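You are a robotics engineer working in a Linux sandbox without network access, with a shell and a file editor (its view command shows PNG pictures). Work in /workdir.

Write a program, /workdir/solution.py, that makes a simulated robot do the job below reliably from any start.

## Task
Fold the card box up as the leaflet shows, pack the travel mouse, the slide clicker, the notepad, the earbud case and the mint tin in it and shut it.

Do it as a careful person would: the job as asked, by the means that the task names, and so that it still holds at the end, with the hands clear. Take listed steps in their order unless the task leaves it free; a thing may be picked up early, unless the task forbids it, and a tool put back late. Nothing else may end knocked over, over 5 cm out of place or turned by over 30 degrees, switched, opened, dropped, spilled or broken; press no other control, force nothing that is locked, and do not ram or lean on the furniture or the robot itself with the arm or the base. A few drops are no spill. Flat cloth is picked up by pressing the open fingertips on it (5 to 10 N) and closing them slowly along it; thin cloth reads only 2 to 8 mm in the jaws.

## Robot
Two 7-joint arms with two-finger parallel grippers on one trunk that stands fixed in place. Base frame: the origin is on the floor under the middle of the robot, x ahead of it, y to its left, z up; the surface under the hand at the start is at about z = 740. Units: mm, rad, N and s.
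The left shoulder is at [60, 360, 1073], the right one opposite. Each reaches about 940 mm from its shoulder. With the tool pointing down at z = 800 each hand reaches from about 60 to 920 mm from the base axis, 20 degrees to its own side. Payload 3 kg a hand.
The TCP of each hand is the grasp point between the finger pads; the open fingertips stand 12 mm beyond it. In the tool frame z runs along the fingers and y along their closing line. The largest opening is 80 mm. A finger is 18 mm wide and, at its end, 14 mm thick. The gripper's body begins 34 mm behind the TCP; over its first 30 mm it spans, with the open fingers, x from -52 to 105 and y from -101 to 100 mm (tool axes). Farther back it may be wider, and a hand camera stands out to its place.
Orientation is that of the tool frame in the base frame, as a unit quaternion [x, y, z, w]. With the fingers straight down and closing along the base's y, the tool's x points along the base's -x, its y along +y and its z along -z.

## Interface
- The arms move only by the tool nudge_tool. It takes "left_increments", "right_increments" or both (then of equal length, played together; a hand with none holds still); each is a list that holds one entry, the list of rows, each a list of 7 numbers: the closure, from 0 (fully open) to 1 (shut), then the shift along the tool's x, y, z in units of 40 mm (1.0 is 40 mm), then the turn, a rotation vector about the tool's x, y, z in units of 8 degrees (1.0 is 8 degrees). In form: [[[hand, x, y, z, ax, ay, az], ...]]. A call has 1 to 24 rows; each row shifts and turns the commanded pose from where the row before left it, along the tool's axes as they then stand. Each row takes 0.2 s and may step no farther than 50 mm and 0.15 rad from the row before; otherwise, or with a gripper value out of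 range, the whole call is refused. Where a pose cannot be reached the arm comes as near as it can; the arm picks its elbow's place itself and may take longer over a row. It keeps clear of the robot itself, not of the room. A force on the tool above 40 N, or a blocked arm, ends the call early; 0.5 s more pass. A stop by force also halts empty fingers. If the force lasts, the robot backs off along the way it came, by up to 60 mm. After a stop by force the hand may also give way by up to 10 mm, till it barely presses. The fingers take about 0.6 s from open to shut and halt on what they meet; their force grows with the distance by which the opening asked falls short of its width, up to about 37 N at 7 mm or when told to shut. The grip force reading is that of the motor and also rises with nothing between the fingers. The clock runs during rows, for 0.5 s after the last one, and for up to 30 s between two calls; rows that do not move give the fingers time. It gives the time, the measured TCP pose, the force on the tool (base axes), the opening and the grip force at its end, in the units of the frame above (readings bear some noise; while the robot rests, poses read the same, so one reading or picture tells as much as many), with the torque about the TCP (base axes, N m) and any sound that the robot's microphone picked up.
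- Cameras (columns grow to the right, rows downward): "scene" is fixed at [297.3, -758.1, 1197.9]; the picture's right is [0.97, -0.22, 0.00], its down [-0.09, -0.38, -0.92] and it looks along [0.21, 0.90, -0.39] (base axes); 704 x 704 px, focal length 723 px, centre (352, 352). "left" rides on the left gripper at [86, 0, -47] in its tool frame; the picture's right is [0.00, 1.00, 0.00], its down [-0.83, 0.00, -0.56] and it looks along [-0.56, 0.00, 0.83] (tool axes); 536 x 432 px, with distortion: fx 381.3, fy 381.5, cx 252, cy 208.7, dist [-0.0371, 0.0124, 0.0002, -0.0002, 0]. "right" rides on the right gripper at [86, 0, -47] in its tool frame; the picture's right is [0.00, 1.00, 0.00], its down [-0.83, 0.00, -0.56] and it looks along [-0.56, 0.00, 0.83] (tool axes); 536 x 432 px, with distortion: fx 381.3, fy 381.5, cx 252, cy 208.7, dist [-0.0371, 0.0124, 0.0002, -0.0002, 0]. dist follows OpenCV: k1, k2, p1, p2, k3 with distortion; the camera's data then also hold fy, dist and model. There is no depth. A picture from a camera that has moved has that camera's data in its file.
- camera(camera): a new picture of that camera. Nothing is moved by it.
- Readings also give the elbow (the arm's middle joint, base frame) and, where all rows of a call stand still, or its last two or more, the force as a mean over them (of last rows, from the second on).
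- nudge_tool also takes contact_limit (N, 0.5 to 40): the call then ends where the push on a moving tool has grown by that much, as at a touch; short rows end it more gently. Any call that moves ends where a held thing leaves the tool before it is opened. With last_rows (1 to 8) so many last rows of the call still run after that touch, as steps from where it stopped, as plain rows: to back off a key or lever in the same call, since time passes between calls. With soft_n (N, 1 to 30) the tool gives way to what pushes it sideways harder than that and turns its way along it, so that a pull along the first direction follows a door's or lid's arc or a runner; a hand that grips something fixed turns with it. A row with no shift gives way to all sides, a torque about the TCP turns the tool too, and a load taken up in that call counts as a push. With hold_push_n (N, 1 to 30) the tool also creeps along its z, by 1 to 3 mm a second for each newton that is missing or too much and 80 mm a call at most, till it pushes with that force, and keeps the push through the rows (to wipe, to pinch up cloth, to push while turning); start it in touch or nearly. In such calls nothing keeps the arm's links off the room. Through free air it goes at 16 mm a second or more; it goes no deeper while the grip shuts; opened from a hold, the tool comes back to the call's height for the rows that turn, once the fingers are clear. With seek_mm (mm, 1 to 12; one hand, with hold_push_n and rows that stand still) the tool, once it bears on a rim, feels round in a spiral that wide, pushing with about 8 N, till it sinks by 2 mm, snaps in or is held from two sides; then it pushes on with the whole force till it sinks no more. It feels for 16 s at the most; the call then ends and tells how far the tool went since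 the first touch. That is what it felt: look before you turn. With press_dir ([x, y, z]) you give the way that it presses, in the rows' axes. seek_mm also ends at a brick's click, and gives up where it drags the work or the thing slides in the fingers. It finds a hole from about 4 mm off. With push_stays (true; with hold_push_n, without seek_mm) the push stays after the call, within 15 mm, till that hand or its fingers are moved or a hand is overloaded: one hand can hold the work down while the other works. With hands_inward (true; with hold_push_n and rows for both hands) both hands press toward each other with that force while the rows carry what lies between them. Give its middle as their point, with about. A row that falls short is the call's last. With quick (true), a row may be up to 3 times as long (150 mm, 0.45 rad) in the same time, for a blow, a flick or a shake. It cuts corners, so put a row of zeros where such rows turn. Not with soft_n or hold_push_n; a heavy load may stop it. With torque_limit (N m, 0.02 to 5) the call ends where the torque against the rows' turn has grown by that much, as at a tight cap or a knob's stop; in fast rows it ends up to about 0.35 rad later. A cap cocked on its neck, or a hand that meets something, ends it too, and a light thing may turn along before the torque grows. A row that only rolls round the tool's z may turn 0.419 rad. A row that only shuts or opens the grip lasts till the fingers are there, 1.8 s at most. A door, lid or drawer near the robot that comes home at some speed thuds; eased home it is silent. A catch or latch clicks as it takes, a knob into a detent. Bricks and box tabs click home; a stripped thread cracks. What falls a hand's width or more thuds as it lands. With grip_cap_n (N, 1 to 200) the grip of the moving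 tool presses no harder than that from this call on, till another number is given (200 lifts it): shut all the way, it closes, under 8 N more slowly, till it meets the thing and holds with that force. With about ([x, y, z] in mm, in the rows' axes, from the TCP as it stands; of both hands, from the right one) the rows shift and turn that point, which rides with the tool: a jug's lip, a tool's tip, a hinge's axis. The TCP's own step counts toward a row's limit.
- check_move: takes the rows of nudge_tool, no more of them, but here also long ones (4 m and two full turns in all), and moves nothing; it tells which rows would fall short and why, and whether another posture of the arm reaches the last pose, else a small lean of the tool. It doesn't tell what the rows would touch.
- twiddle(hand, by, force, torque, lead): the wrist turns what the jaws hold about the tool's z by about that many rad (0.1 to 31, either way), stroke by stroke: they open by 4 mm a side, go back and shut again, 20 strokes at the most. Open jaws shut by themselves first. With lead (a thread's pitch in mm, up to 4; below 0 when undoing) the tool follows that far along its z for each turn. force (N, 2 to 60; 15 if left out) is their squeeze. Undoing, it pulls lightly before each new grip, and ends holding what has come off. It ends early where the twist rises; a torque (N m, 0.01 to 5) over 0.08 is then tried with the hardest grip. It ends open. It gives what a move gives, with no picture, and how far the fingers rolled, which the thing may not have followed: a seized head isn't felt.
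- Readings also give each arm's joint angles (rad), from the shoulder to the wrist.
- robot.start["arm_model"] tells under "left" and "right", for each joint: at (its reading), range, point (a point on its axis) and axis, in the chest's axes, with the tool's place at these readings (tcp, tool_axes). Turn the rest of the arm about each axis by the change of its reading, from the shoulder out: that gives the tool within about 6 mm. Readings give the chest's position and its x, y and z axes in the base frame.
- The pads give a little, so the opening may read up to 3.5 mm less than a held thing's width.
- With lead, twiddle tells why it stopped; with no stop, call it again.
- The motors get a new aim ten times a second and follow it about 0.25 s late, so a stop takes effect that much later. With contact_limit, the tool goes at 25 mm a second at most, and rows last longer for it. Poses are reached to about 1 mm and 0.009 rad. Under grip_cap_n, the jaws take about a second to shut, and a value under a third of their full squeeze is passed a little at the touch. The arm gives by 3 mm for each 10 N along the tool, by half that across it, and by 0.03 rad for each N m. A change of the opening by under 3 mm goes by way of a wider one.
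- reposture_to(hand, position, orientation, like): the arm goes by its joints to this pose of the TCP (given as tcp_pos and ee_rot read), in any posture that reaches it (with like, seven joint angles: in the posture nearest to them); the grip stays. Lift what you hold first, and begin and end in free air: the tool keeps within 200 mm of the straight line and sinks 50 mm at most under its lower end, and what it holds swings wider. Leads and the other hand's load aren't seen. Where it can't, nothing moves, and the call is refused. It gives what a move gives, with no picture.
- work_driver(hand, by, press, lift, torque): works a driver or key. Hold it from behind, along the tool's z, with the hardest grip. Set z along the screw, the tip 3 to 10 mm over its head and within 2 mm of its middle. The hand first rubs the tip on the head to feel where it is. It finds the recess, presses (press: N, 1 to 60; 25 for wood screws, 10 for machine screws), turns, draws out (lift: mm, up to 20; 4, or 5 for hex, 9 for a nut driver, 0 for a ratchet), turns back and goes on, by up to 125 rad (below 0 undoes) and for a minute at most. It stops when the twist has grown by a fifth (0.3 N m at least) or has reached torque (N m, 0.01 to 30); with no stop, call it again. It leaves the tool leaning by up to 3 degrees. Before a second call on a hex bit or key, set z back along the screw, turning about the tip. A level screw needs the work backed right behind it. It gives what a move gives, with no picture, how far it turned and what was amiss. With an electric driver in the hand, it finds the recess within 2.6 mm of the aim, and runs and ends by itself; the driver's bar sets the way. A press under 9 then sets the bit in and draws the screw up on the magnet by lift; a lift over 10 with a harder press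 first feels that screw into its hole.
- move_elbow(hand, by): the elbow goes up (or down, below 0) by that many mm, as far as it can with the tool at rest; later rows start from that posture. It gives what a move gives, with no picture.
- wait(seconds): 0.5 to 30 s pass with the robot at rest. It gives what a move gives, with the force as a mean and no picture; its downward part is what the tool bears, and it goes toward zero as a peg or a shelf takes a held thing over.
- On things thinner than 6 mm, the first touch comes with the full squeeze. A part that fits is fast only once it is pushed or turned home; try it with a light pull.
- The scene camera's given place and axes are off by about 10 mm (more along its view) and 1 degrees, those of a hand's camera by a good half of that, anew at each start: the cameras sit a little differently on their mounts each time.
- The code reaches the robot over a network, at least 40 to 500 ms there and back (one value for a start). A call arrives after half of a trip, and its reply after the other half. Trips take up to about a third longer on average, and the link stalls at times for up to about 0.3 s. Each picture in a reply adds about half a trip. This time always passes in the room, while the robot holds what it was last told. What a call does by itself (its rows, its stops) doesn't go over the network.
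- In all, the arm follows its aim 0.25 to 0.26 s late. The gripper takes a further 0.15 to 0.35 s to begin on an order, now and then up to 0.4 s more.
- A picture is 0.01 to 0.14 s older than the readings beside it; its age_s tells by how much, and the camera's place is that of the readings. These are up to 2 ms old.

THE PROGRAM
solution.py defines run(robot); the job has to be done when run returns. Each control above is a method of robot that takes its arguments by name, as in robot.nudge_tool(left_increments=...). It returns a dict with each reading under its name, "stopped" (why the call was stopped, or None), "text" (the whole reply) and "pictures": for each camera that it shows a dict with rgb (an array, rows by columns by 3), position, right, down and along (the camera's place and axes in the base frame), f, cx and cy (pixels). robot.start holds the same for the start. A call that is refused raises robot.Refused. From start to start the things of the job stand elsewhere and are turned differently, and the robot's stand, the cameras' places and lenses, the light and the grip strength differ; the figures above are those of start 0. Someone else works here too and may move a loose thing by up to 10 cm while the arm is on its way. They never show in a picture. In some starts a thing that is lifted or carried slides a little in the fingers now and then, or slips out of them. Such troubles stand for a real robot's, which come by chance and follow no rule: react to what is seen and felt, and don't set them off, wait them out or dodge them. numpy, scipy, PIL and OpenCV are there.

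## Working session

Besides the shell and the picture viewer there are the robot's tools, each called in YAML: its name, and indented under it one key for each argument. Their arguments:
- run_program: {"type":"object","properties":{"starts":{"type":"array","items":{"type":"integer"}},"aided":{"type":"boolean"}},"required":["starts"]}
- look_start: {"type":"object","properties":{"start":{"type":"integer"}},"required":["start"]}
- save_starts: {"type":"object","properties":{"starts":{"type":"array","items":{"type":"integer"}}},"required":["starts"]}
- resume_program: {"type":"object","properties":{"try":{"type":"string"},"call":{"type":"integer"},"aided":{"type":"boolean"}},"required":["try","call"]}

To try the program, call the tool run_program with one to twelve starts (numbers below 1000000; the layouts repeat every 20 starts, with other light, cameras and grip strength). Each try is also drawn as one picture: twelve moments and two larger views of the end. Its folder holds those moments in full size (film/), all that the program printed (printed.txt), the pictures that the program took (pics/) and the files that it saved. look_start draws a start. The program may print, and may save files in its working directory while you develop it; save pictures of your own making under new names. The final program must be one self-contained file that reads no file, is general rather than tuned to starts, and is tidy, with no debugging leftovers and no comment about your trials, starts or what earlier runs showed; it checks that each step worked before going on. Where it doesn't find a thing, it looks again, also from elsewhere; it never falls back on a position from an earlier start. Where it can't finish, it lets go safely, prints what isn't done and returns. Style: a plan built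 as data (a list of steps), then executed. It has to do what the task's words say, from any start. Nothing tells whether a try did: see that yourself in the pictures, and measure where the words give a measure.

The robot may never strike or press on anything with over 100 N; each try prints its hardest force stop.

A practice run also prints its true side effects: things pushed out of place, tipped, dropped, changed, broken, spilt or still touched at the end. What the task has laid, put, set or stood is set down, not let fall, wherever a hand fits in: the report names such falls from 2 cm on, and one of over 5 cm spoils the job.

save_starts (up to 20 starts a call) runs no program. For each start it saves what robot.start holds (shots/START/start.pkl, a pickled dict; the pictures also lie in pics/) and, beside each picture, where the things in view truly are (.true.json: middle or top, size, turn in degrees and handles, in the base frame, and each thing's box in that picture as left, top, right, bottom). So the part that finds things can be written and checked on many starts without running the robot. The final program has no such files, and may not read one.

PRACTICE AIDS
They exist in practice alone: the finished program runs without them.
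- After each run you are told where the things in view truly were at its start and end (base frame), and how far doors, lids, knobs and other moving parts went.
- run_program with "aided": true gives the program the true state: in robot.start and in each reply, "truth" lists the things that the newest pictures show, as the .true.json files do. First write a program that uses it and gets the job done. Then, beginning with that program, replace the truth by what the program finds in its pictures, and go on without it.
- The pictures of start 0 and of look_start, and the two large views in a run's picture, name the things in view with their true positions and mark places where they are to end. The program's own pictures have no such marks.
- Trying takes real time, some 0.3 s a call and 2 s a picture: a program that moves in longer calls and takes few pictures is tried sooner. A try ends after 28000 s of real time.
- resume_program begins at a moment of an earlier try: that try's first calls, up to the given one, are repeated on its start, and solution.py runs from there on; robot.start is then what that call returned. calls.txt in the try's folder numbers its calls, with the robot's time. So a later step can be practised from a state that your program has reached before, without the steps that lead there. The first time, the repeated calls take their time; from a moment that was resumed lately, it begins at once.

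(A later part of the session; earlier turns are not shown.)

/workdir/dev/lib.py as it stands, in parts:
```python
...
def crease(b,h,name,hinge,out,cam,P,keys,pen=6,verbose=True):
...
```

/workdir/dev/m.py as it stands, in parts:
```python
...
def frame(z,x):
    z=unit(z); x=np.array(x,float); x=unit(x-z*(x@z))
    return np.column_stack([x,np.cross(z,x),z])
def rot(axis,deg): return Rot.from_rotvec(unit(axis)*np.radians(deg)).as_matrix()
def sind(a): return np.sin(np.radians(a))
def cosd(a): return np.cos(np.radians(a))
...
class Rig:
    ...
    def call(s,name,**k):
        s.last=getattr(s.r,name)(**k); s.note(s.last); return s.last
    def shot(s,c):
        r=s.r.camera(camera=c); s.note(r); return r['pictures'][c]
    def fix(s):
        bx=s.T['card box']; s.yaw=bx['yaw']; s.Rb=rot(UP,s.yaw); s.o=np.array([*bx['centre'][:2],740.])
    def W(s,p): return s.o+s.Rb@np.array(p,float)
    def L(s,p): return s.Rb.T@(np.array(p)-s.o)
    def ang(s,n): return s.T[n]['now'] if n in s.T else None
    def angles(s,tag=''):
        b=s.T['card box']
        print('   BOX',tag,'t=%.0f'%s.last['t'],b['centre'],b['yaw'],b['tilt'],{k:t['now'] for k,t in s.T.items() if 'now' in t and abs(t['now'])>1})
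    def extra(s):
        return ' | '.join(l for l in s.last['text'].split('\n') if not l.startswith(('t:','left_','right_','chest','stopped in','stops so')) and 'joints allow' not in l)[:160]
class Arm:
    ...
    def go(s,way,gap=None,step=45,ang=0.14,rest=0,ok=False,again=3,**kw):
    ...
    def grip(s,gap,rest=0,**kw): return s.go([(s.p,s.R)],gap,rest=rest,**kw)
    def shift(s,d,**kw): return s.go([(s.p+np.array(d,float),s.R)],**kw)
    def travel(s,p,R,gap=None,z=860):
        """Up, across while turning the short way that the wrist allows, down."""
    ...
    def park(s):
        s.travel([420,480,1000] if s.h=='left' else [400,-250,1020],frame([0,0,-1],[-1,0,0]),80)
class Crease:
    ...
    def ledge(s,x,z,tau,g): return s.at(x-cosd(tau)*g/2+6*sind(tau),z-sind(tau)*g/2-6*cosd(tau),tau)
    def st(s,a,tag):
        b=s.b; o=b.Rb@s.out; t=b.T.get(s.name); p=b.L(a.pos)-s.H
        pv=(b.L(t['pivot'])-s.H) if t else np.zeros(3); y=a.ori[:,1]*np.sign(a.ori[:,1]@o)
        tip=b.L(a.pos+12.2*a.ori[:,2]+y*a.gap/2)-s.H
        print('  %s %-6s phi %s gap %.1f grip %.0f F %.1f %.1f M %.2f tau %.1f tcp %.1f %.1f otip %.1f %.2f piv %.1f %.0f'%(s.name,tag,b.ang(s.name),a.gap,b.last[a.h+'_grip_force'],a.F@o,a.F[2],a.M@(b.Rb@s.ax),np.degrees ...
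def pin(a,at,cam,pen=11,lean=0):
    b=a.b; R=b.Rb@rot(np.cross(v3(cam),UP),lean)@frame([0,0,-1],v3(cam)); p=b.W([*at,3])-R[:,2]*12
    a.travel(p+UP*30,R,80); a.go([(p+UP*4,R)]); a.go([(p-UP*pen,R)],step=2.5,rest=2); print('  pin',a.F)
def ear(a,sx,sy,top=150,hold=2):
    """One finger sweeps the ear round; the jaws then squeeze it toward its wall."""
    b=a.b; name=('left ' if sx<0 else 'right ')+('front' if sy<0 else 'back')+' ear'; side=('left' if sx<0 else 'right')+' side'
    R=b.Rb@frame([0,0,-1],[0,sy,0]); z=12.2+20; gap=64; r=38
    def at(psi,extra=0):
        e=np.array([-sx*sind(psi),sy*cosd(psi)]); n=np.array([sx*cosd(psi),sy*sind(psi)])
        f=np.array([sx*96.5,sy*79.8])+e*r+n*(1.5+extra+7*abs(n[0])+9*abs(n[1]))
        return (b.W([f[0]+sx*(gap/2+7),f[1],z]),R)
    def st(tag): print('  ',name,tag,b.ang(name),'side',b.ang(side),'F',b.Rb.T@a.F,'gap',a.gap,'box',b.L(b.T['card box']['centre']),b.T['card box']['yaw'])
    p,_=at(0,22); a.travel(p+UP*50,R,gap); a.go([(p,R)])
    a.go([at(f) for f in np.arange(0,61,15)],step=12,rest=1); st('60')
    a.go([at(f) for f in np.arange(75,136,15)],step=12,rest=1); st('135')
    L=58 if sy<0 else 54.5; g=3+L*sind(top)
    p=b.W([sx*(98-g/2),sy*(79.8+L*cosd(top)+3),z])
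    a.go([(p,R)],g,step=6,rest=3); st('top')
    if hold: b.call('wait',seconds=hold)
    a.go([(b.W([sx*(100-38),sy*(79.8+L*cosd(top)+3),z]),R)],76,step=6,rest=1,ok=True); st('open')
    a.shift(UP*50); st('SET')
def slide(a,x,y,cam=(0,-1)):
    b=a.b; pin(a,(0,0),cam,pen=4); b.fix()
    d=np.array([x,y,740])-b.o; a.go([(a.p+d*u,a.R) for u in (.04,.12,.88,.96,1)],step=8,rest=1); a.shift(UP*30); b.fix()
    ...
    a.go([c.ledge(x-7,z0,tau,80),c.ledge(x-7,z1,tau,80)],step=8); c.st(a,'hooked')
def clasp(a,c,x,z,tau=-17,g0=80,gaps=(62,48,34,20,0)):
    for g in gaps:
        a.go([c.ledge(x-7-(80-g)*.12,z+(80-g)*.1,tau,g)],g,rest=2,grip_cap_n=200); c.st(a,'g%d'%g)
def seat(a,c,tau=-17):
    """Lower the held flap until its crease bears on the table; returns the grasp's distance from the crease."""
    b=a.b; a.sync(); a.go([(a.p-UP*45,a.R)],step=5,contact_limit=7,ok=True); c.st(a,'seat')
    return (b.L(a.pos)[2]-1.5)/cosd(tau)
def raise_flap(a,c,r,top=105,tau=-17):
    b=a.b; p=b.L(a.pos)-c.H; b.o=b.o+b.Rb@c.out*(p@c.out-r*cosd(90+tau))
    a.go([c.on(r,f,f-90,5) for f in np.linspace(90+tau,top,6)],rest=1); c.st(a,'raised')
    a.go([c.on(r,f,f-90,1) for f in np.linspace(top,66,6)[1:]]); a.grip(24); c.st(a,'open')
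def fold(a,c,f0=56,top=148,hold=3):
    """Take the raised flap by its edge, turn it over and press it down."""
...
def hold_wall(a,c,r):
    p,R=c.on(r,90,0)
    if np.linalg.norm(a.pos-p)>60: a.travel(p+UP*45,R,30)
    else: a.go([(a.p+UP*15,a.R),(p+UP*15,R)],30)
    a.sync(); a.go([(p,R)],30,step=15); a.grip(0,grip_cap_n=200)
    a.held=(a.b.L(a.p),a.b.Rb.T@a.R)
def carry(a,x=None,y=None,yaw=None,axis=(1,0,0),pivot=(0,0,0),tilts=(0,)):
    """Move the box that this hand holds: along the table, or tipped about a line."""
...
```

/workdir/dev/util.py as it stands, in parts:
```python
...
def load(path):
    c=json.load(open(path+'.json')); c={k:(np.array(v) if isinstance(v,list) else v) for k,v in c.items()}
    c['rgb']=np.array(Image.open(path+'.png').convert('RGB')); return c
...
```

resume_program:
  try: "024_start10"
  call: 10
  aided: true

```text
start 10: the program ran to its end; ended at 55 s after 21 calls; force stops 0; side effects: none; picture: runs/025_start10/film.png
truly, at the start (base frame, mm): card box middle [549.0, 168.0, 741.0], turned 8.0 degrees; travel mouse middle [509.0, -123.0, 754.0], turned 71.0 degrees; card box inside top [548.0, 170.0, 743.0], turned 8.0 degrees; slide clicker middle [582.0, -250.0, 749.0], turned 136.0 degrees; notepad middle [680.0, -200.0, 750.0], turned -14.0 degrees; earbud case middle [647.0, -71.0, 751.0], turned 41.0 degrees; mint tin middle [770.0, -204.0, 749.0], turned 34.0 degrees; blue bag roll middle [505.0, -375.0, 822.0], turned -90.0 degrees; black bag roll middle [600.0, -375.0, 822.0], turned -90.0 degrees; green bag roll middle [695.0, -375.0, 822.0], turned -90.0 degrees; rod middle [600.0, -463.0, 760.0], turned -90.0 degrees; card box right side middle [668.0, 185.0, 741.0], turned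 to 0.0 degrees (shut 90.0, open 0.0); card box back wall middle [533.0, 273.0, 741.0], turned to -0.0 degrees (shut 90.0, open 0.0); card box front wall middle [564.0, 63.0, 741.0], turned to -0.0 degrees (shut 90.0, open 0.0); card box right back ear middle [653.0, 290.0, 741.0], turned to 0.0 degrees (shut 90.0, open 0.0); card box right front ear middle [684.0, 79.0, 741.0], turned to -0.0 degrees (shut 90.0, open 0.0)
truly, at the end (base frame, mm): card box middle [513.0, 179.0, 742.0], turned 8.0 degrees; card box inside top [513.0, 180.0, 743.0], turned 8.0 degrees; earbud case middle [647.0, -71.0, 751.0], turned 41.0 degrees; mint tin middle [770.0, -204.0, 749.0], turned 34.0 degrees; card box left side middle [414.0, 164.0, 766.0], turned to 81.8 degrees (shut 90.0, open 0.0); card box left front ear middle [423.0, 58.0, 765.0], turned to -11.7 degrees (shut 90.0, open 0.0); card box left back ear middle [394.0, 268.0, 765.0], turned to -11.5 degrees (shut 90.0, open 0.0); card box front wall middle [528.0, 73.0, 742.0], turned to 0.1 degrees (shut 90.0, open 0.0); card box back wall middle [498.0, 284.0, 742.0], turned to -0.0 degrees (shut 90.0, open 0.0); card box wall top middle [532.0, 46.0, 742.0], turned to -0.0 degrees (shut 90.0, open 0.0); card box inner wall middle [536.0, 19.0, 742.0], turned to -0.0 degrees (shut 90.0, open 0.0); card box left lid wing middle [373.0, 371.0, 742.0], turned to 0.0 degrees (shut 90.0, open 0.0); card box right side middle [633.0, 196.0, 742.0], turned to 1.0 degrees (shut 90.0, open 0.0); card box lid middle [483.0, 384.0, 741.0], turned to 0.0 degrees (shut 90.0, open 0.0); card box right front ear middle [648.0, 90.0, 742.0], turned to 0.2 degrees (shut 90.0, open 0.0); card box right back ear middle [618.0, 301.0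, 742.0], turned to 0.0 degrees (shut 90.0, open 0.0)
truly, parts that move: card box right side turns from 90 (shut) to 0 (open) degrees: 0 at the start, 0 to 2.7 on the way, 1 at the end; card box back wall turns from 90 (shut) to 0 (open) degrees: -0 at the start, -0.5 to 0.3 on the way, -0 at the end; card box front wall turns from 90 (shut) to 0 (open) degrees: -0 at the start, -0.2 to 0.1 on the way, 0.1 at the end; card box right back ear turns from 90 (shut) to 0 (open) degrees: 0 at the start, 0 to 0.1 on the way, 0 at the end; card box right front ear turns from 90 (shut) to 0 (open) degrees: -0 at the start, -0 to 0.2 on the way, 0.2 at the end; card box lid flap turns from 90 (shut) to 0 (open) degrees: 0 at the start, 0 to 0 on the way, 0 at the end; card box left lid wing turns from 90 (shut) to 0 (open) degrees: 0 at the start, 0 to 0 on the way, 0 at the end; card box lid turns from 90 (shut) to 0 (open) degrees: 0 at the start, 0 to 0 on the way, 0 at the end
  left side beside phi 0.1 gap 79.9 grip 0 F 0.5 1.2 M -0.05 tau -17.2 tcp 21.8 2.8 otip 56.3 -20.67 piv -0.7 1
  left side hooked phi 0.1 gap 79.9 grip 0 F 0.8 -0.2 M 0.01 tau -16.9 tcp 0.9 41.6 otip 35.5 18.29 piv -1.7 32
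  left side g62    phi 0.2 gap 61.8 grip 0 F 0.1 -0.4 M -0.02 tau -17.0 tcp 5.9 41.6 otip 31.8 20.89 piv -4.8 34
  left side g48    phi 0.2 gap 47.9 grip 0 F -0.3 -0.1 M -0.02 tau -17.0 tcp 10.2 40.4 otip 29.5 21.72 piv -5.8 35
  left side g34    phi 7.1 gap 34.8 grip 3 F 0.1 -0.1 M -0.10 tau -17.2 tcp 15.1 40.3 otip 28.2 23.50 piv -1.9 33
  ! right stopped in row 3 (right hand): the held thing left the tool; the comma  err [1.7 0.3 0.7]
  left side g20    phi 23.5 gap 20.6 grip 3 F -0.0 0.0 M -0.09 tau -16.9 tcp 20.9 38.7 otip 27.2 24.04 piv 6.1 28
  left side g0     phi 67.8 gap 2.5 grip 35 F 0.2 0.3 M -0.20 tau -17.2 tcp 27.7 38.3 otip 25.3 26.28 piv 21.2 18
   BOX  t=30 [504.0, 175.0, 751.0] 7.0 5 {'left side': 67.8, 'right side': 2.7}
  ! right stopped in row 6 (right hand): the force on the tool changed by as muc  err [-1.6  1.3 28. ]
  left side seat   phi 72.3 gap 2.5 grip 35 F 0.9 -0.9 M -0.17 tau -17.2 tcp 29.1 21.3 otip 26.7 9.28 piv 22.1 2
  left side raised phi 104.8 gap 2.5 grip 35 F 0.6 11.9 M -0.07 tau 15.1 tcp -6.1 21.7 otip -1.7 10.24 piv -0.7 1
  left side open   phi 52.4 gap 23.8 grip 0 F 0.4 1.5 M 0.00 tau -23.6 tcp 8.3 19.3 otip 14.4 3.36 piv -0.6 1
  left side shut   phi 61.8 gap 2.2 grip 35 F -1.4 3.3 M -0.17 tau -24.1 tcp 18.4 47.0 otip 14.4 35.41 piv -5.7 1
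  left side over   phi 127.3 gap 2.1 grip 35 F -6.4 19.8 M 0.20 tau 35.4 tcp -33.3 42.7 otip -25.3 33.36 piv -2.6 1
  left side top    phi 144.8 gap 6.9 grip 13 F 6.7 29.6 M 0.38 tau 27.9 tcp -38.9 33.6 otip -30.2 24.44 piv 0.2 1
  left side back   phi 81.8 gap 13.3 grip 0 F 0.4 0.4 M 0.01 tau 2.5 tcp -1.9 48.8 otip 5.2 36.90 piv -9.9 2
  left side SET    phi 81.8 gap 30.3 grip 0 F -0.1 -0.1 M -0.03 tau 2.7 tcp -2.1 48.8 otip 13.7 37.32 piv -9.9 2
   BOX  t=55 [513.0, 179.0, 742.0] 8.0 0 {'left side': 81.8, 'left front ear': -11.7, 'left back ear': -11.5}
```

```bash
cd /workdir && cat runs/025_start10/calls.txt | tail -3; python - <<'E'
import json,glob
for s in range(20):
    T={}
    for f in glob.glob(f'shots/{s}/pics/*.true.json'):
        for t in json.load(open(f))['things']: T[t['name']]=t
    l=T.get('box leaflet'); b=T['card box']; r=T.get('black bag roll')
    print(s,'box',b['centre'][:2],b['yaw'],'leaf',l and (l['centre'],l.get('yaw'),l.get('size')),'roll',r and r['centre'][:2])
E
cat > dev/e.py <<'E'
def run(robot):
    b=Rig(robot); L,R=b.arm['left'],b.arm['right']
    try:
        b.shot('scene'); b.fix()
        c=Crease(b,'left side',(-96.5,-10),(-1,0),(0,-1),48.5)
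        hold_wall(R,c,42); b.angles('held')
        carry(R,535,170,0); b.angles('carried')
        carry(R,axis=(0,1,0),pivot=(-96.5,0,1.5),tilts=(-8,-16,-24)); b.angles('propped')
        d=Crease(b,'right side',(96.5,10),(1,0),(0,1),48.5)
        L.travel(*d.ledge(62,110,-17,80),80); b.shot('left'); b.shot('scene')
        L.go([d.ledge(62,27,-17,80)],step=15); d.st(L,'beside'); b.angles()
        L.go([d.ledge(40,27,-17,80),d.ledge(40,36,-17,80)],step=8); d.st(L,'hooked'); b.angles()
        carry(R,axis=(0,1,0),pivot=(-96.5,0,1.5),tilts=(-16,)); R.grip(30); b.angles('released')
        R.shift(-R.R[:,2]*45); R.park(); b.shot('scene'); d.st(L,'hooked')
        clasp(L,d,47,36); b.angles()
        r=seat(L,d); raise_flap(L,d,r); fold(L,d); b.angles()
    except Stop: b.angles('STOP')
E
cat dev/m.py dev/e.py > solution.py
```

```text
29 50.5 s wait
30 53.5 s nudge_tool
31 54.9 s nudge_tool
0 box [408.0, 200.0] 5.0 leaf ([702.0, 209.0, 873.0], -81.0, [420.0, 193.0, 265.0]) roll [450.0, -325.0]
1 box [503.0, 71.0] -2.0 leaf ([785.0, -15.0, 873.0], -90.0, [420.0, 193.0, 265.0]) roll [500.0, -475.0]
2 box [589.0, 266.0] -25.0 leaf None roll [600.0, -275.0]
3 box [519.0, 117.0] 23.0 leaf None roll [550.0, -425.0]
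4 box [561.0, 140.0] 10.0 leaf None roll [600.0, -425.0]
5 box [403.0, 244.0] 1.0 leaf ([723.0, 274.0, 873.0], -94.0, [420.0, 193.0, 265.0]) roll [450.0, -325.0]
6 box [469.0, 188.0] -5.0 leaf ([714.0, 194.0, 873.0], -93.0, [420.0, 193.0, 265.0]) roll [450.0, -325.0]
7 box [496.0, 173.0] -17.0 leaf None roll [550.0, -375.0]
8 box [492.0, 181.0] -15.0 leaf None roll [550.0, -325.0]
9 box [511.0, 232.0] 30.0 leaf None roll [550.0, -325.0]
10 box [549.0, 168.0] 8.0 leaf None roll [600.0, -375.0]
11 box [546.0, 91.0] -22.0 leaf None roll [600.0, -475.0]
12 box [441.0, 241.0] 15.0 leaf ([719.0, 136.0, 873.0], -97.0, [420.0, 193.0, 265.0]) roll [450.0, -275.0]
13 box [496.0, 119.0] 9.0 leaf None roll [550.0, -375.0]
14 box [583.0, 60.0] 7.0 leaf None roll None
15 box [450.0, 193.0] 10.0 leaf ([718.0, 141.0, 873.0], -92.0, [420.0, 193.0, 265.0]) roll [450.0, -375.0]
16 box [500.0, 35.0] 14.0 leaf ([785.0, 47.0, 873.0], -90.0, [420.0, 193.0, 265.0]) roll [500.0, -475.0]
17 box [457.0, 159.0] -7.0 leaf None roll [500.0, -375.0]
18 box [594.0, 66.0] 23.0 leaf None roll [600.0, -475.0]
19 box [559.0, 243.0] 26.0 leaf None roll [600.0, -325.0]
```

resume_program:
  try: "025_start10"
  call: 31
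  aided: true

```text
start 10: the program ran to its end; ended at 76 s after 15 calls; force stops 0; side effects: none; picture: runs/026_start10/film.png
truly, at the start (base frame, mm): card box middle [549.0, 168.0, 741.0], turned 8.0 degrees; travel mouse middle [509.0, -123.0, 754.0], turned 71.0 degrees; card box inside top [548.0, 170.0, 743.0], turned 8.0 degrees; slide clicker middle [582.0, -250.0, 749.0], turned 136.0 degrees; notepad middle [680.0, -200.0, 750.0], turned -14.0 degrees; earbud case middle [647.0, -71.0, 751.0], turned 41.0 degrees; mint tin middle [770.0, -204.0, 749.0], turned 34.0 degrees; blue bag roll middle [505.0, -375.0, 822.0], turned -90.0 degrees; black bag roll middle [600.0, -375.0, 822.0], turned -90.0 degrees; green bag roll middle [695.0, -375.0, 822.0], turned -90.0 degrees; rod middle [600.0, -463.0, 760.0], turned -90.0 degrees; card box right side middle [668.0, 185.0, 741.0], turned to 0.0 degrees (shut 90.0, open 0.0); card box back wall middle [533.0, 273.0, 741.0], turned to -0.0 degrees (shut 90.0, open 0.0); card box front wall middle [564.0, 63.0, 741.0], turned to -0.0 degrees (shut 90.0, open 0.0); card box right back ear middle [653.0, 290.0, 741.0], turned to 0.0 degrees (shut 90.0, open 0.0); card box right front ear middle [684.0, 79.0, 741.0], turned to -0.0 degrees (shut 90.0, open 0.0)
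truly, at the end (base frame, mm): card box middle [536.0, 170.0, 742.0], turned 0.0 degrees; travel mouse middle [509.0, -123.0, 754.0], turned 71.0 degrees; card box inside top [536.0, 172.0, 743.0], turned 0.0 degrees; slide clicker middle [582.0, -250.0, 749.0], turned 136.0 degrees; notepad middle [680.0, -200.0, 750.0], turned -14.0 degrees; earbud case middle [647.0, -71.0, 751.0], turned 41.0 degrees; mint tin middle [770.0, -204.0, 749.0], turned 34.0 degrees; card box right side middle [657.0, 171.0, 742.0], turned to 1.0 degrees (shut 90.0, open 0.0); card box right back ear middle [656.0, 276.0, 742.0], turned to 0.2 degrees (shut 90.0, open 0.0); card box right front ear middle [657.0, 63.0, 742.0], turned to 0.2 degrees (shut 90.0, open 0.0); card box back wall middle [535.0, 276.0, 742.0], turned to -0.0 degrees (shut 90.0, open 0.0); card box front wall middle [536.0, 64.0, 742.0], turned to 0.2 degrees (shut 90.0, open 0.0); card box wall top middle [536.0, 36.0, 742.0], turned to -0.0 degrees (shut 90.0, open 0.0); card box left side middle [432.0, 170.0, 765.0], turned to 73.8 degrees (shut 90.0, open 0.0); card box inner wall middle [536.0, 9.0, 742.0], turned to -0.0 degrees (shut 90.0, open 0.0); card box right lid wing middle [646.0, 381.0, 742.0], turned to 0.8 degrees (shut 90.0, open 0.0)
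truly, parts that move: card box right side turns from 90 (shut) to 0 (open) degrees: 0 at the start, 0 to 2.7 on the way, 1 at the end; card box back wall turns from 90 (shut) to 0 (open) degrees: -0 at the start, -0.5 to 0.3 on the way, -0 at the end; card box front wall turns from 90 (shut) to 0 (open) degrees: -0 at the start, -0.2 to 0.3 on the way, 0.2 at the end; card box right back ear turns from 90 (shut) to 0 (open) degrees: 0 at the start, 0 to 0.2 on the way, 0.2 at the end; card box right front ear turns from 90 (shut) to 0 (open) degrees: -0 at the start, -0 to 0.2 on the way, 0.2 at the end; card box left side turns from 90 (shut) to 0 (open) degrees: 0.1 at the start, 0.1 to 149.9 on the way, 73.8 at the end; card box left front ear turns from 90 (shut) to 0 (open) degrees: 0 at the start, -32.9 to 0 on the way, -9.9 at the end; card box left back ear turns from 90 (shut) to 0 (open) degrees: 0.1 at the start, -33.3 to 0.1 on the way, -10.4 at the end
   BOX held t=59 [513.0, 179.0, 742.0] 8.0 0 {'left side': 89.8, 'left front ear': -11.7, 'left back ear': -11.5}
   BOX carried t=61 [536.0, 170.0, 742.0] 0.0 0 {'left side': 89.5, 'left front ear': -11.7, 'left back ear': -11.5}
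   BOX propped t=63 [536.0, 170.0, 742.0] 0.0 0 {'left side': 66.3, 'left front ear': -9.9, 'left back ear': -10.8}
  right side beside phi 1.0 gap 80.2 grip 0 F -0.3 -0.5 M 0.00 tau -16.7 tcp 20.3 33.2 otip 55.2 10.01 piv 0.5 2
   BOX  t=69 [536.0, 170.0, 742.0] 0.0 0 {'left side': 66.2, 'left front ear': -9.9, 'left back ear': -10.4}
  right side hooked phi 1.0 gap 80.2 grip 0 F 0.3 -0.1 M 0.01 tau -16.6 tcp -0.6 42.8 otip 34.3 19.66 piv 0.5 2
   BOX  t=71 [536.0, 170.0, 742.0] 0.0 0 {'left side': 66.3, 'left front ear': -9.9, 'left back ear': -10.4}
   BOX released t=74 [536.0, 170.0, 742.0] 0.0 0 {'left side': 73.8, 'left front ear': -9.9, 'left back ear': -10.4}
  ! right  right hand out of reach, approached as far as the arm can: row 4 (row 4: the arm would meet the other arm; short by 22.0 mm and 0.0 rad) err [ 16.2 409.1 -58.5]
   BOX STOP t=76 [536.0, 170.0, 742.0] 0.0 0 {'left side': 73.8, 'left front ear': -9.9, 'left back ear': -10.4}
```

```bash
cd /workdir && cat > dev/e.py <<'E'
def run(robot):
    b=Rig(robot); L,R=b.arm['left'],b.arm['right']
    try:
        b.shot('scene'); b.fix(); edge=405
        c=Crease(b,'left side',(-96.5,-30),(-1,0),(0,-1),48.5)
        hold_wall(R,c,42); b.angles('held')
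        carry(R,edge+48,170,0); b.angles('carried')
        carry(R,axis=(0,1,0),pivot=(-48,0,0),tilts=(-4,-8,-11)); b.angles('propped'); print(R.F)
        d=Crease(b,'right side',(96.5,10),(1,0),(0,1),48.5)
        L.travel(*d.ledge(62,110,-17,80),80); b.shot('left'); b.shot('scene')
        L.go([d.ledge(62,26,-17,80)],step=15); d.st(L,'beside'); b.angles()
        L.go([d.ledge(40,26,-17,80),d.ledge(40,36,-17,80)],step=8); d.st(L,'hooked'); b.angles()
        carry(R,axis=(0,1,0),pivot=(-48,0,0),tilts=(-9,)); R.grip(30); b.angles('released')
        R.shift(-R.R[:,2]*45); R.shift([0,-300,20]); R.park(); b.shot('scene'); d.st(L,'hooked')
        clasp(L,d,47,36,gaps=(48,20,0)); b.angles()
        r=seat(L,d); raise_flap(L,d,r); fold(L,d,hold=8); b.angles()
    except Stop: b.angles('STOP')
E
cat dev/m.py dev/e.py > solution.py
```

```text
(no output)
```

resume_program:
  try: "025_start10"
  call: 31
  aided: true

```text
start 10: the program ran to its end; ended at 115 s after 32 calls; force stops 0; side effects: none; picture: runs/027_start10/film.png
truly, at the start (base frame, mm): card box middle [549.0, 168.0, 741.0], turned 8.0 degrees; travel mouse middle [509.0, -123.0, 754.0], turned 71.0 degrees; card box inside top [548.0, 170.0, 743.0], turned 8.0 degrees; slide clicker middle [582.0, -250.0, 749.0], turned 136.0 degrees; notepad middle [680.0, -200.0, 750.0], turned -14.0 degrees; earbud case middle [647.0, -71.0, 751.0], turned 41.0 degrees; mint tin middle [770.0, -204.0, 749.0], turned 34.0 degrees; blue bag roll middle [505.0, -375.0, 822.0], turned -90.0 degrees; black bag roll middle [600.0, -375.0, 822.0], turned -90.0 degrees; green bag roll middle [695.0, -375.0, 822.0], turned -90.0 degrees; rod middle [600.0, -463.0, 760.0], turned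 -90.0 degrees; card box right side middle [668.0, 185.0, 741.0], turned to 0.0 degrees (shut 90.0, open 0.0); card box back wall middle [533.0, 273.0, 741.0], turned to -0.0 degrees (shut 90.0, open 0.0); card box front wall middle [564.0, 63.0, 741.0], turned to -0.0 degrees (shut 90.0, open 0.0); card box right back ear middle [653.0, 290.0, 741.0], turned to 0.0 degrees (shut 90.0, open 0.0); card box right front ear middle [684.0, 79.0, 741.0], turned to -0.0 degrees (shut 90.0, open 0.0)
truly, at the end (base frame, mm): card box middle [438.0, 169.0, 741.0], turned -1.0 degrees; travel mouse middle [509.0, -123.0, 754.0], turned 71.0 degrees; card box inside top [438.0, 171.0, 743.0], turned -1.0 degrees; slide clicker middle [582.0, -250.0, 749.0], turned 136.0 degrees; notepad middle [680.0, -200.0, 750.0], turned -14.0 degrees; earbud case middle [647.0, -71.0, 751.0], turned 41.0 degrees; mint tin middle [770.0, -204.0, 749.0], turned 34.0 degrees; card box right side middle [560.0, 167.0, 742.0], turned to 0.0 degrees (shut 90.0, open 0.0); card box right back ear middle [561.0, 273.0, 742.0], turned to 0.3 degrees (shut 90.0, open 0.0); card box right front ear middle [557.0, 59.0, 742.0], turned to 0.1 degrees (shut 90.0, open 0.0); card box back wall middle [441.0, 276.0, 741.0], turned to -0.0 degrees (shut 90.0, open 0.0); card box front wall middle [436.0, 63.0, 742.0], turned to 0.1 degrees (shut 90.0, open 0.0); card box wall top middle [436.0, 35.0, 742.0], turned to 0.0 degrees (shut 90.0, open 0.0); card box right lid wing middle [553.0, 377.0, 742.0], turned to 0.7 degrees (shut 90.0, open 0.0); card box inner wall middle [435.0, 8.0, 742.0], turned to 0.0 degrees (shut 90.0, open 0.0); card box left side middle [340.0, 171.0, 766.0], turned to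 85.5 degrees (shut 90.0, open 0.0)
truly, parts that move: card box right side turns from 90 (shut) to 0 (open) degrees: 0 at the start, -0.2 to 1 on the way, 0 at the end; card box back wall turns from 90 (shut) to 0 (open) degrees: -0 at the start, -0.2 to -0 on the way, -0 at the end; card box front wall turns from 90 (shut) to 0 (open) degrees: -0 at the start, -0 to 0.2 on the way, 0.1 at the end; card box right back ear turns from 90 (shut) to 0 (open) degrees: 0 at the start, -0.1 to 0.3 on the way, 0.3 at the end; card box right front ear turns from 90 (shut) to 0 (open) degrees: -0 at the start, -0 to 0.2 on the way, 0.1 at the end; card box left side turns from 90 (shut) to 0 (open) degrees: 81.8 at the start, 81.8 to 91.7 on the way, 85.5 at the end; card box left front ear turns from 90 (shut) to 0 (open) degrees: -11.7 at the start, -11.7 to -11.7 on the way, -11.7 at the end; card box left back ear turns from 90 (shut) to 0 (open) degrees: -11.5 at the start, -11.5 to -11.5 on the way, -11.5 at the end
ed t=61 [454.0, 170.0, 742.0] 0.0 0 {'left side': 89.6, 'left front ear': -11.7, 'left back ear': -11.5}
   BOX propped t=62 [452.0, 169.0, 753.0] 0.0 12 {'left side': 90.7, 'left front ear': -11.7, 'left back ear': -11.5}
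[-0.4  0.2  1.7]
  right side beside phi 0.9 gap 80.2 grip 0 F -0.3 0.1 M 0.01 tau -17.0 tcp 20.6 32.2 otip 55.4 8.81 piv -2.5 32
   BOX  t=68 [452.0, 169.0, 752.0] 0.0 12 {'left side': 90.4, 'left front ear': -11.7, 'left back ear': -11.5}
  right side hooked phi 0.9 gap 80.2 grip 0 F 1.1 0.0 M 0.00 tau -17.0 tcp -1.6 43.0 otip 33.2 19.61 piv -2.5 32
   BOX  t=70 [452.0, 169.0, 752.0] 0.0 12 {'left side': 90.5, 'left front ear': -11.7, 'left back ear': -11.5}
   BOX released t=73 [453.0, 169.0, 752.0] 0.0 11 {'left side': 85.8, 'left front ear': -11.7, 'left back ear': -11.5}
  right side hooked phi 0.9 gap 80.2 grip 0 F 0.0 -0.7 M 0.00 tau -17.0 tcp -1.4 42.9 otip 33.4 19.51 piv -6.5 29
  right side g48    phi 1.0 gap 47.9 grip 0 F 0.5 -0.1 M 0.00 tau -17.0 tcp 10.3 41.2 otip 29.6 22.53 piv -16.5 24
  right side g20    phi 0.8 gap 20.1 grip 0 F -0.1 0.3 M 0.02 tau -17.0 tcp 20.1 39.6 otip 26.1 24.99 piv -14.5 2
  right side g0     phi 0.8 gap 0.1 grip 27 F 0.0 0.3 M 0.02 tau -17.0 tcp 27.5 39.1 otip 24.0 27.42 piv -14.5 2
   BOX  t=84 [439.0, 171.0, 742.0] -1.0 0 {'left side': 85.6, 'left front ear': -11.7, 'left back ear': -11.5}
  ! left stopped in row 7 (left hand): the force on the tool changed by as much  err [ 0.9  0.2 23.4]
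  right side seat   phi -0.1 gap 0.1 grip 28 F -0.4 2.3 M 0.02 tau -17.0 tcp 28.4 17.5 otip 24.9 5.82 piv -13.5 2
  right side raised phi -0.0 gap 0.1 grip 27 F 1.2 9.5 M -0.05 tau 14.9 tcp -3.9 17.1 otip -0.7 5.32 piv -38.0 1
  right side open   phi -0.2 gap 22.9 grip 0 F -3.9 6.1 M 0.05 tau -24.3 tcp 5.1 21.7 otip 10.5 5.87 piv -37.0 2
  right side shut   phi -0.2 gap 0.3 grip 27 F -0.2 -0.2 M -0.02 tau -24.3 tcp 18.7 43.6 otip 13.8 32.42 piv -37.0 2
  right side over   phi -0.2 gap 0.3 grip 27 F 0.3 -0.3 M 0.02 tau 35.1 tcp -27.5 32.1 otip -20.4 22.20 piv -37.0 2
  right side top    phi 0.0 gap 0.3 grip 27 F -0.6 2.3 M -0.08 tau 26.7 tcp -38.9 19.6 otip -33.3 8.77 piv -38.0 1
  right side back   phi 0.0 gap 12.9 grip 0 F -0.3 0.3 M -0.01 tau 1.8 tcp -2.4 48.1 otip 4.4 36.11 piv -38.0 1
  right side SET    phi 0.0 gap 29.8 grip 0 F -0.1 0.2 M 0.01 tau 1.8 tcp -2.4 48.1 otip 12.9 36.37 piv -38.0 1
   BOX  t=115 [438.0, 169.0, 741.0] -1.0 0 {'left side': 85.5, 'left front ear': -11.7, 'left back ear': -11.5}
```

```bash
cd /workdir && python - <<'E'
s=open('dev/m.py').read()
i=s.index('def ear('); j=s.index('def slide(')
s=s[:i]+'''def ear(a,sx,sy,flip,top=150,hold=2,r=44,z=36):
    b=a.b; name=('left ' if sx<0 else 'right ')+('front' if sy<0 else 'back')+' ear'; side=('left' if sx<0 else 'right')+' side'
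    def at(psi):
        e=np.array([-sx*sind(psi),sy*cosd(psi),0])
        return (b.W(np.array([sx*97.5,sy*79.8,z])+e*r),b.Rb@frame([0,0,-1],e*flip))
    def st(tag): print('  ',name,tag,b.ang(name),'side',b.ang(side),'F',b.Rb.T@a.F,'Mz',a.M[2],'gap',a.gap,'box',b.L(b.T['card box']['centre']),b.T['card box']['yaw'],'q7 %.2f'%a.q[6])
    p,R=at(-5); a.travel(p+UP*40,R,40); b.shot(a.h); a.go([(p,R)],step=15); a.grip(0,grip_cap_n=200); st('held')
    a.go([at(f) for f in np.linspace(-5,120,17)[1:]],rest=1); st('120')
    a.go([at(f) for f in np.linspace(120,top,5)[1:]],rest=1); st('top')
    if hold: b.call('wait',seconds=hold)
    a.go([at(f) for f in np.linspace(top,90,9)[1:]],rest=1); st('back')
    a.grip(30); st('open'); a.shift(UP*40); st('SET')
'''+s[j:]
i=s.index('def clasp('); j=s.index('def seat(')
s=s[:i]+'''def clasp(a,c):
    a.grip(0,grip_cap_n=200); c.st(a,'clasp')
    if a.gap<1.2: raise Stop
'''+s[j:]
open('dev/m.py','w').write(s)
E
cat > dev/e.py <<'E'
def run(robot):
    b=Rig(robot); L,R=b.arm['left'],b.arm['right']
    try:
        b.shot('scene'); b.fix(); edge=405
        c=Crease(b,'left side',(-96.5,-30),(-1,0),(0,-1),48.5)
        hold_wall(R,c,42); b.angles('held')
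        carry(R,edge+56,170,0); b.angles('carried')
        carry(R,axis=(0,1,0),pivot=(-56,0,0),tilts=(-4,-8,-11)); b.angles('propped'); print(R.F)
        d=Crease(b,'right side',(96.5,10),(1,0),(0,1),48.5)
        L.travel(*d.ledge(62,110,-17,60),60); b.shot('left'); b.shot('scene')
        L.go([d.ledge(62,26,-17,60)],step=15); d.st(L,'beside'); b.angles()
        L.go([d.ledge(39,26,-17,60),d.ledge(39,36,-17,60)],step=8); d.st(L,'hooked'); b.angles()
        R.grip(70); b.angles('released'); clasp(L,d); b.angles()
        R.shift(-R.R[:,2]*45); R.shift([0,-300,20]); R.park(); b.shot('scene'); d.st(L,'hooked')
        r=seat(L,d); raise_flap(L,d,r); fold(L,d,hold=8); b.angles()
        b.fix(); hold_wall(L,d,42); carry(L,edge+120,170,0); L.grip(30); L.shift(UP*40); b.angles('carried'); b.fix()
        pin(L,(0,215),(0,1))
        ear(R,-1,-1,1); ear(R,1,-1,1); b.angles()
    except Stop: b.angles('STOP')
E
cat dev/m.py dev/e.py > solution.py
```

```text
(no output)
```

resume_program:
  try: "025_start10"
  call: 31
  aided: true

```text
start 10: the program ran to its end; ended at 167 s after 58 calls; force stops 0; side effects: desk box lid is still touched; picture: runs/028_start10/film.png
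truly, at the start (base frame, mm): card box middle [549.0, 168.0, 741.0], turned 8.0 degrees; travel mouse middle [509.0, -123.0, 754.0], turned 71.0 degrees; card box inside top [548.0, 170.0, 743.0], turned 8.0 degrees; slide clicker middle [582.0, -250.0, 749.0], turned 136.0 degrees; notepad middle [680.0, -200.0, 750.0], turned -14.0 degrees; earbud case middle [647.0, -71.0, 751.0], turned 41.0 degrees; mint tin middle [770.0, -204.0, 749.0], turned 34.0 degrees; blue bag roll middle [505.0, -375.0, 822.0], turned -90.0 degrees; black bag roll middle [600.0, -375.0, 822.0], turned -90.0 degrees; green bag roll middle [695.0, -375.0, 822.0], turned -90.0 degrees; rod middle [600.0, -463.0, 760.0], turned -90.0 degrees; card box right side middle [668.0, 185.0, 741.0], turned to 0.0 degrees (shut 90.0, open 0.0); card box back wall middle [533.0, 273.0, 741.0], turned to -0.0 degrees (shut 90.0, open 0.0); card box front wall middle [564.0, 63.0, 741.0], turned to -0.0 degrees (shut 90.0, open 0.0); card box right back ear middle [653.0, 290.0, 741.0], turned to 0.0 degrees (shut 90.0, open 0.0); card box right front ear middle [684.0, 79.0, 741.0], turned to -0.0 degrees (shut 90.0, open 0.0)
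truly, at the end (base frame, mm): card box middle [527.0, 169.0, 742.0], turned 0.0 degrees; travel mouse middle [509.0, -123.0, 754.0], turned 71.0 degrees; card box inside top [527.0, 170.0, 743.0], turned 0.0 degrees; slide clicker middle [582.0, -250.0, 749.0], turned 136.0 degrees; notepad middle [680.0, -200.0, 750.0], turned -14.0 degrees; earbud case middle [647.0, -71.0, 751.0], turned 41.0 degrees; card box lid middle [526.0, 376.0, 741.0], turned to 0.8 degrees (shut 90.0, open 0.0); card box right front ear middle [596.0, 87.0, 767.0], turned to 82.9 degrees (shut 90.0, open 0.0); card box lid flap middle [525.0, 473.0, 741.0], turned to 0.1 degrees (shut 90.0, open 0.0); card box front wall middle [527.0, 63.0, 742.0], turned to 0.6 degrees (shut 90.0, open 0.0); card box wall top middle [528.0, 35.0, 742.0], turned to -0.0 degrees (shut 90.0, open 0.0); card box right side middle [624.0, 169.0, 766.0], turned to 88.1 degrees (shut 90.0, open 0.0); card box back wall middle [526.0, 275.0, 742.0], turned to -1.1 degrees (shut 90.0, open 0.0); card box right lid wing middle [637.0, 380.0, 742.0], turned to 0.7 degrees (shut 90.0, open 0.0); card box left lid wing middle [415.0, 379.0, 742.0], turned to 0.2 degrees (shut 90.0, open 0.0); card box inner wall middle [528.0, 7.0, 742.0], turned to -0.0 degrees (shut 90.0, open 0.0)
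truly, parts that move: card box right side turns from 90 (shut) to 0 (open) degrees: 0 at the start, 0 to 148.3 on the way, 88.1 at the end; card box back wall turns from 90 (shut) to 0 (open) degrees: -0 at the start, -2.2 to 0.1 on the way, -1.1 at the end; card box front wall turns from 90 (shut) to 0 (open) degrees: -0 at the start, -0 to 0.7 on the way, 0.6 at the end; card box right back ear turns from 90 (shut) to 0 (open) degrees: 0 at the start, -28.3 to 0.1 on the way, -11 at the end; card box right front ear turns from 90 (shut) to 0 (open) degrees: -0 at the start, -27.9 to 146.4 on the way, 82.9 at the end; card box left side turns from 90 (shut) to 0 (open) degrees: 81.8 at the start, 81.8 to 90.5 on the way, 86.3 at the end; card box left front ear turns from 90 (shut) to 0 (open) degrees: -11.7 at the start, -11.7 to 146.5 on the way, 82.9 at the end; card box left back ear turns from 90 (shut) to 0 (open) degrees: -11.5 at the start, -11.5 to -11.5 on the way, -11.5 at the end
t side open   phi 53.0 gap 23.6 grip 0 F -0.1 0.7 M 0.03 tau -23.3 tcp 10.4 21.8 otip 16.4 5.93 piv 1.2 1
  right side shut   phi 65.1 gap 2.4 grip 34 F -0.6 -0.1 M -0.07 tau -23.4 tcp 21.1 46.5 otip 17.3 34.83 piv 1.2 2
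  right side over   phi 128.2 gap 1.8 grip 36 F -6.1 18.9 M 0.26 tau 36.7 tcp -27.8 40.5 otip -19.8 31.26 piv 2.2 1
  right side top    phi 143.6 gap 6.9 grip 13 F 0.6 25.8 M 0.34 tau 29.0 tcp -34.7 32.7 otip -25.8 23.70 piv 3.2 1
  right side back   phi 87.9 gap 12.8 grip 0 F -0.3 0.5 M 0.01 tau 2.8 tcp -1.5 50.6 otip 5.4 38.72 piv -6.8 2
  right side SET    phi 87.9 gap 30.1 grip 0 F -0.2 0.1 M -0.01 tau 2.8 tcp -1.4 50.6 otip 14.2 39.14 piv -6.8 2
   BOX  t=111 [456.0, 168.0, 742.0] 0.0 0 {'left side': 85.1, 'left front ear': -11.7, 'left back ear': -11.5, 'right side': 87.9, 'right front ear': -10.8, 'right back ear': -11.0}
   BOX carried t=119 [525.0, 169.0, 741.0] 0.0 0 {'left side': 85.0, 'left front ear': -11.7, 'left back ear': -11.5, 'right side': 87.9, 'right front ear': -10.8, 'right back ear': -11.0}
  pin [-8.7 -2.  30.3]
   left front ear held -5.9 side 85.0 F [ 1.8  0.4 -0.1] Mz -0.18 gap 2.5 box [0. 0. 2.] 0.0 q7 -0.58
   left front ear 120 118.6 side 88.8 F [ 5.7 10.  -0.1] Mz -0.31 gap 2.5 box [-1.  0.  2.] 0.0 q7 -2.41
   left front ear top 146.5 side 88.5 F [ 4.6  9.2 -0.3] Mz -0.83 gap 2.8 box [-1.  0.  2.] 0.0 q7 -2.84
   left front ear back 88.9 side 88.8 F [2.5 6.7 1.1] Mz -0.35 gap 2.4 box [-1.  0.  2.] 0.0 q7 -1.99
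   left front ear open 82.9 side 86.3 F [-0.2  0.6 -0.1] Mz 0.04 gap 29.3 box [-1.  0.  2.] 0.0 q7 -1.98
   left front ear SET 82.9 side 86.3 F [ 0.3  0.4 -0.9] Mz -0.02 gap 29.3 box [-1.  0.  2.] 0.0 q7 -2.02
   right front ear held -4.9 side 87.8 F [-1.1  0.2  0.4] Mz 0.11 gap 2.8 box [0. 0. 2.] 0.0 q7 -0.93
   right front ear 120 120.2 side 90.3 F [-3.4  5.2  0.4] Mz 0.12 gap 2.8 box [2. 0. 2.] 0.0 q7 1.10
   right front ear top 146.4 side 88.6 F [-4.7  1.7 -0.3] Mz 0.98 gap 3.2 box [2. 0. 1.] 0.0 q7 1.56
   right front ear back 90.0 side 89.5 F [-2.3  4.3 -0.2] Mz 0.15 gap 2.6 box [2. 0. 2.] 0.0 q7 0.61
   right front ear open 82.9 side 88.1 F [ 0.3  0.4 -0.3] Mz -0.02 gap 29.8 box [2. 0. 2.] 0.0 q7 0.61
   right front ear SET 82.9 side 88.1 F [0.2 0.  0.4] Mz -0.02 gap 29.8 box [2. 0. 2.] 0.0 q7 0.61
   BOX  t=167 [527.0, 169.0, 742.0] 0.0 0 {'left side': 86.3, 'left front ear': 82.9, 'left back ear': -11.5, 'back wall': -1.1, 'right side': 88.1, 'right front ear': 82.9, 'right back ear': -11.0}
```

```bash
cd /workdir && cat > dev/p.sh <<'E'
#!/bin/bash
d=$(ls -d runs/* | sort | tail -1); echo $d; cut -c1-${1:-230} $d/printed.txt; tail -1 $d/calls.txt
E
chmod +x dev/p.sh; dev/p.sh
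```

```text
runs/028_start10
   BOX held t=59 [513.0, 178.0, 741.0] 8.0 0 {'left side': 89.8, 'left front ear': -11.7, 'left back ear': -11.5}
   BOX carried t=61 [462.0, 170.0, 742.0] 0.0 0 {'left side': 89.6, 'left front ear': -11.7, 'left back ear': -11.5}
   BOX propped t=62 [461.0, 169.0, 754.0] 0.0 12 {'left side': 90.5, 'left front ear': -11.7, 'left back ear': -11.5}
[0.  0.9 1.4]
  right side beside phi 1.0 gap 60.0 grip 0 F 0.7 0.8 M 0.01 tau -16.8 tcp 31.5 29.7 otip 56.7 9.34 piv -0.5 25
   BOX  t=68 [461.0, 169.0, 751.0] 0.0 9 {'left side': 87.3, 'left front ear': -11.7, 'left back ear': -11.5}
  right side hooked phi 1.0 gap 60.0 grip 0 F 0.1 0.0 M 0.00 tau -16.8 tcp 8.0 40.1 otip 33.2 19.77 piv -2.5 33
   BOX  t=70 [461.0, 169.0, 754.0] 0.0 11 {'left side': 89.9, 'left front ear': -11.7, 'left back ear': -11.5}
   BOX released t=72 [461.0, 169.0, 753.0] 0.0 10 {'left side': 85.9, 'left front ear': -11.7, 'left back ear': -11.5}
  right side clasp  phi 66.3 gap 2.5 grip 35 F -0.5 0.3 M -0.15 tau -17.1 tcp 8.0 40.1 otip 5.6 28.07 piv 1.5 18
   BOX  t=74 [463.0, 168.0, 748.0] 0.0 6 {'left side': 85.4, 'left front ear': -11.7, 'left back ear': -11.5, 'right side': 66.3}
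  right side hooked phi 66.3 gap 2.6 grip 35 F 0.1 0.5 M -0.16 tau -17.1 tcp 7.9 40.1 otip 5.6 28.06 piv 0.5 18
  ! left stopped in row 5 (left hand): the force on the tool changed by as much  err [ 0.1 -1.  28.2]
  right side seat   phi 71.8 gap 2.8 grip 35 F -0.8 1.7 M -0.12 tau -17.6 tcp 8.0 23.3 otip 5.7 11.25 piv 0.5 2
  right side raised phi 105.9 gap 2.7 grip 35 F 0.1 10.5 M -0.03 tau 16.2 tcp -3.5 23.5 otip 1.2 12.16 piv 3.2 1
  right side open   phi 53.0 gap 23.6 grip 0 F -0.1 0.7 M 0.03 tau -23.3 tcp 10.4 21.8 otip 16.4 5.93 piv 1.2 1
  right side shut   phi 65.1 gap 2.4 grip 34 F -0.6 -0.1 M -0.07 tau -23.4 tcp 21.1 46.5 otip 17.3 34.83 piv 1.2 2
  right side over   phi 128.2 gap 1.8 grip 36 F -6.1 18.9 M 0.26 tau 36.7 tcp -27.8 40.5 otip -19.8 31.26 piv 2.2 1
  right side top    phi 143.6 gap 6.9 grip 13 F 0.6 25.8 M 0.34 tau 29.0 tcp -34.7 32.7 otip -25.8 23.70 piv 3.2 1
  right side back   phi 87.9 gap 12.8 grip 0 F -0.3 0.5 M 0.01 tau 2.8 tcp -1.5 50.6 otip 5.4 38.72 piv -6.8 2
  right side SET    phi 87.9 gap 30.1 grip 0 F -0.2 0.1 M -0.01 tau 2.8 tcp -1.4 50.6 otip 14.2 39.14 piv -6.8 2
   BOX  t=111 [456.0, 168.0, 742.0] 0.0 0 {'left side': 85.1, 'left front ear': -11.7, 'left back ear': -11.5, 'right side': 87.9, 'right front ear': -10.8, 'right back ear': -11.0}
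   BOX carried t=119 [525.0, 169.0, 741.0] 0.0 0 {'left side': 85.0, 'left front ear': -11.7, 'left back ear': -11.5, 'right side': 87.9, 'right front ear': -10.8, 'right back ear': -11.0}
  pin [-8.7 -2.  30.3]
   left front ear held -5.9 side 85.0 F [ 1.8  0.4 -0.1] Mz -0.18 gap 2.5 box [0. 0. 2.] 0.0 q7 -0.58
   left front ear 120 118.6 side 88.8 F [ 5.7 10.  -0.1] Mz -0.31 gap 2.5 box [-1.  0.  2.] 0.0 q7 -2.41
   left front ear top 146.5 side 88.5 F [ 4.6  9.2 -0.3] Mz -0.83 gap 2.8 box [-1.  0.  2.] 0.0 q7 -2.84
   left front ear back 88.9 side 88.8 F [2.5 6.7 1.1] Mz -0.35 gap 2.4 box [-1.  0.  2.] 0.0 q7 -1.99
   left front ear open 82.9 side 86.3 F [-0.2  0.6 -0.1] Mz 0.04 gap 29.3 box [-1.  0.  2.] 0.0 q7 -1.98
   left front ear SET 82.9 side 86.3 F [ 0.3  0.4 -0.9] Mz -0.02 gap 29.3 box [-1.  0.  2.] 0.0 q7 -2.02
   right front ear held -4.9 side 87.8 F [-1.1  0.2  0.4] Mz 0.11 gap 2.8 box [0. 0. 2.] 0.0 q7 -0.93
   right front ear 120 120.2 side 90.3 F [-3.4  5.2  0.4] Mz 0.12 gap 2.8 box [2. 0. 2.] 0.0 q7 1.10
   right front ear top 146.4 side 88.6 F [-4.7  1.7 -0.3] Mz 0.98 gap 3.2 box [2. 0. 1.] 0.0 q7 1.56
   right front ear back 90.0 side 89.5 F [-2.3  4.3 -0.2] Mz 0.15 gap 2.6 box [2. 0. 2.] 0.0 q7 0.61
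   right front ear open 82.9 side 88.1 F [ 0.3  0.4 -0.3] Mz -0.02 gap 29.8 box [2. 0. 2.] 0.0 q7 0.61
   right front ear SET 82.9 side 88.1 F [0.2 0.  0.4] Mz -0.02 gap 29.8 box [2. 0. 2.] 0.0 q7 0.61
   BOX  t=167 [527.0, 169.0, 742.0] 0.0 0 {'left side': 86.3, 'left front ear': 82.9, 'left back ear': -11.5, 'back wall': -1.1, 'right side': 88.1, 'right front ear': 82.9, 'right back ear': -11.0}
89 166.6 s nudge_tool
```

```bash
cd /workdir && cat >> dev/m.py <<'E'
class Tilted:
    """The box frame turned about a line."""
    def __init__(s,b,axis,pivot,deg): s.b=b; s.Q=rot(axis,deg); s.pv=np.array(pivot,float); s.Rb=b.Rb@s.Q
    def W(s,p): return s.b.W(s.pv+s.Q@(np.array(p,float)-s.pv))
def chain(theta,psi):
    """Place of the inner wall's crease (outward, up), from the front crease."""
    m=(theta+psi)/2
    return np.array([49.9*cosd(theta)+6*cosd(m),1.5+49.9*sind(theta)+6*sind(m)])
def fst(a,tag):
    b=a.b; p=b.L(a.pos); t=b.T['card box']
    print('   front',tag,[b.ang(n) for n in ('front wall','wall top','inner wall')],'ears',b.ang('left front ear'),b.ang('right front ear'),'sides',b.ang('left side'),b.ang('right side'),'back',b.ang('back wall'),'F',b.Rb.T@a.F,'gap',a.gap,'tcp',p,'box',b.L(t['centre']),t['yaw'],t['tilt'],b.extra())
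E
cat > dev/e.py <<'E'
def run(robot):
    b=Rig(robot); L,R=b.arm['left'],b.arm['right']
    try:
        b.shot('scene'); b.fix(); edge=405
        L.shift(UP*70); pin(R,(0,-160),(0,-1),pen=8)
        ear(L,1,1,1); ear(L,-1,1,-1); R.shift(UP*80); b.angles(); b.fix()
        d=Crease(b,'right side',(96.5,25),(1,0),(0,1),48.5)
        hold_wall(L,d,42); carry(L,edge+120,270,0); b.angles('carried')
        carry(L,axis=(0,1,0),pivot=(-96.5,0,0),tilts=(-6,-12,-18)); b.angles('propped')
        for n in ('inner wall','front wall','wall top'): print(n,b.L(b.T[n]['centre']),b.L(b.T[n]['pivot']))
        t=Tilted(b,(0,1,0),(-96.5,0,0),-18)
        f=Crease(t,'inner wall',(60,-137.4),(0,-1),(-1,0),48)
        R.travel(*f.ledge(62,50,-25,80),80); b.shot('right'); b.shot('scene')
        R.go([f.ledge(62,-12,-25,80)],step=15); fst(R,'beside')
        R.go([f.ledge(39,-12,-25,80),f.ledge(39,6,-25,80)],step=8); fst(R,'hooked'); b.shot('scene')
    except Stop: b.angles('STOP')
E
cat dev/m.py dev/e.py > solution.py
```

```text
(no output)
```

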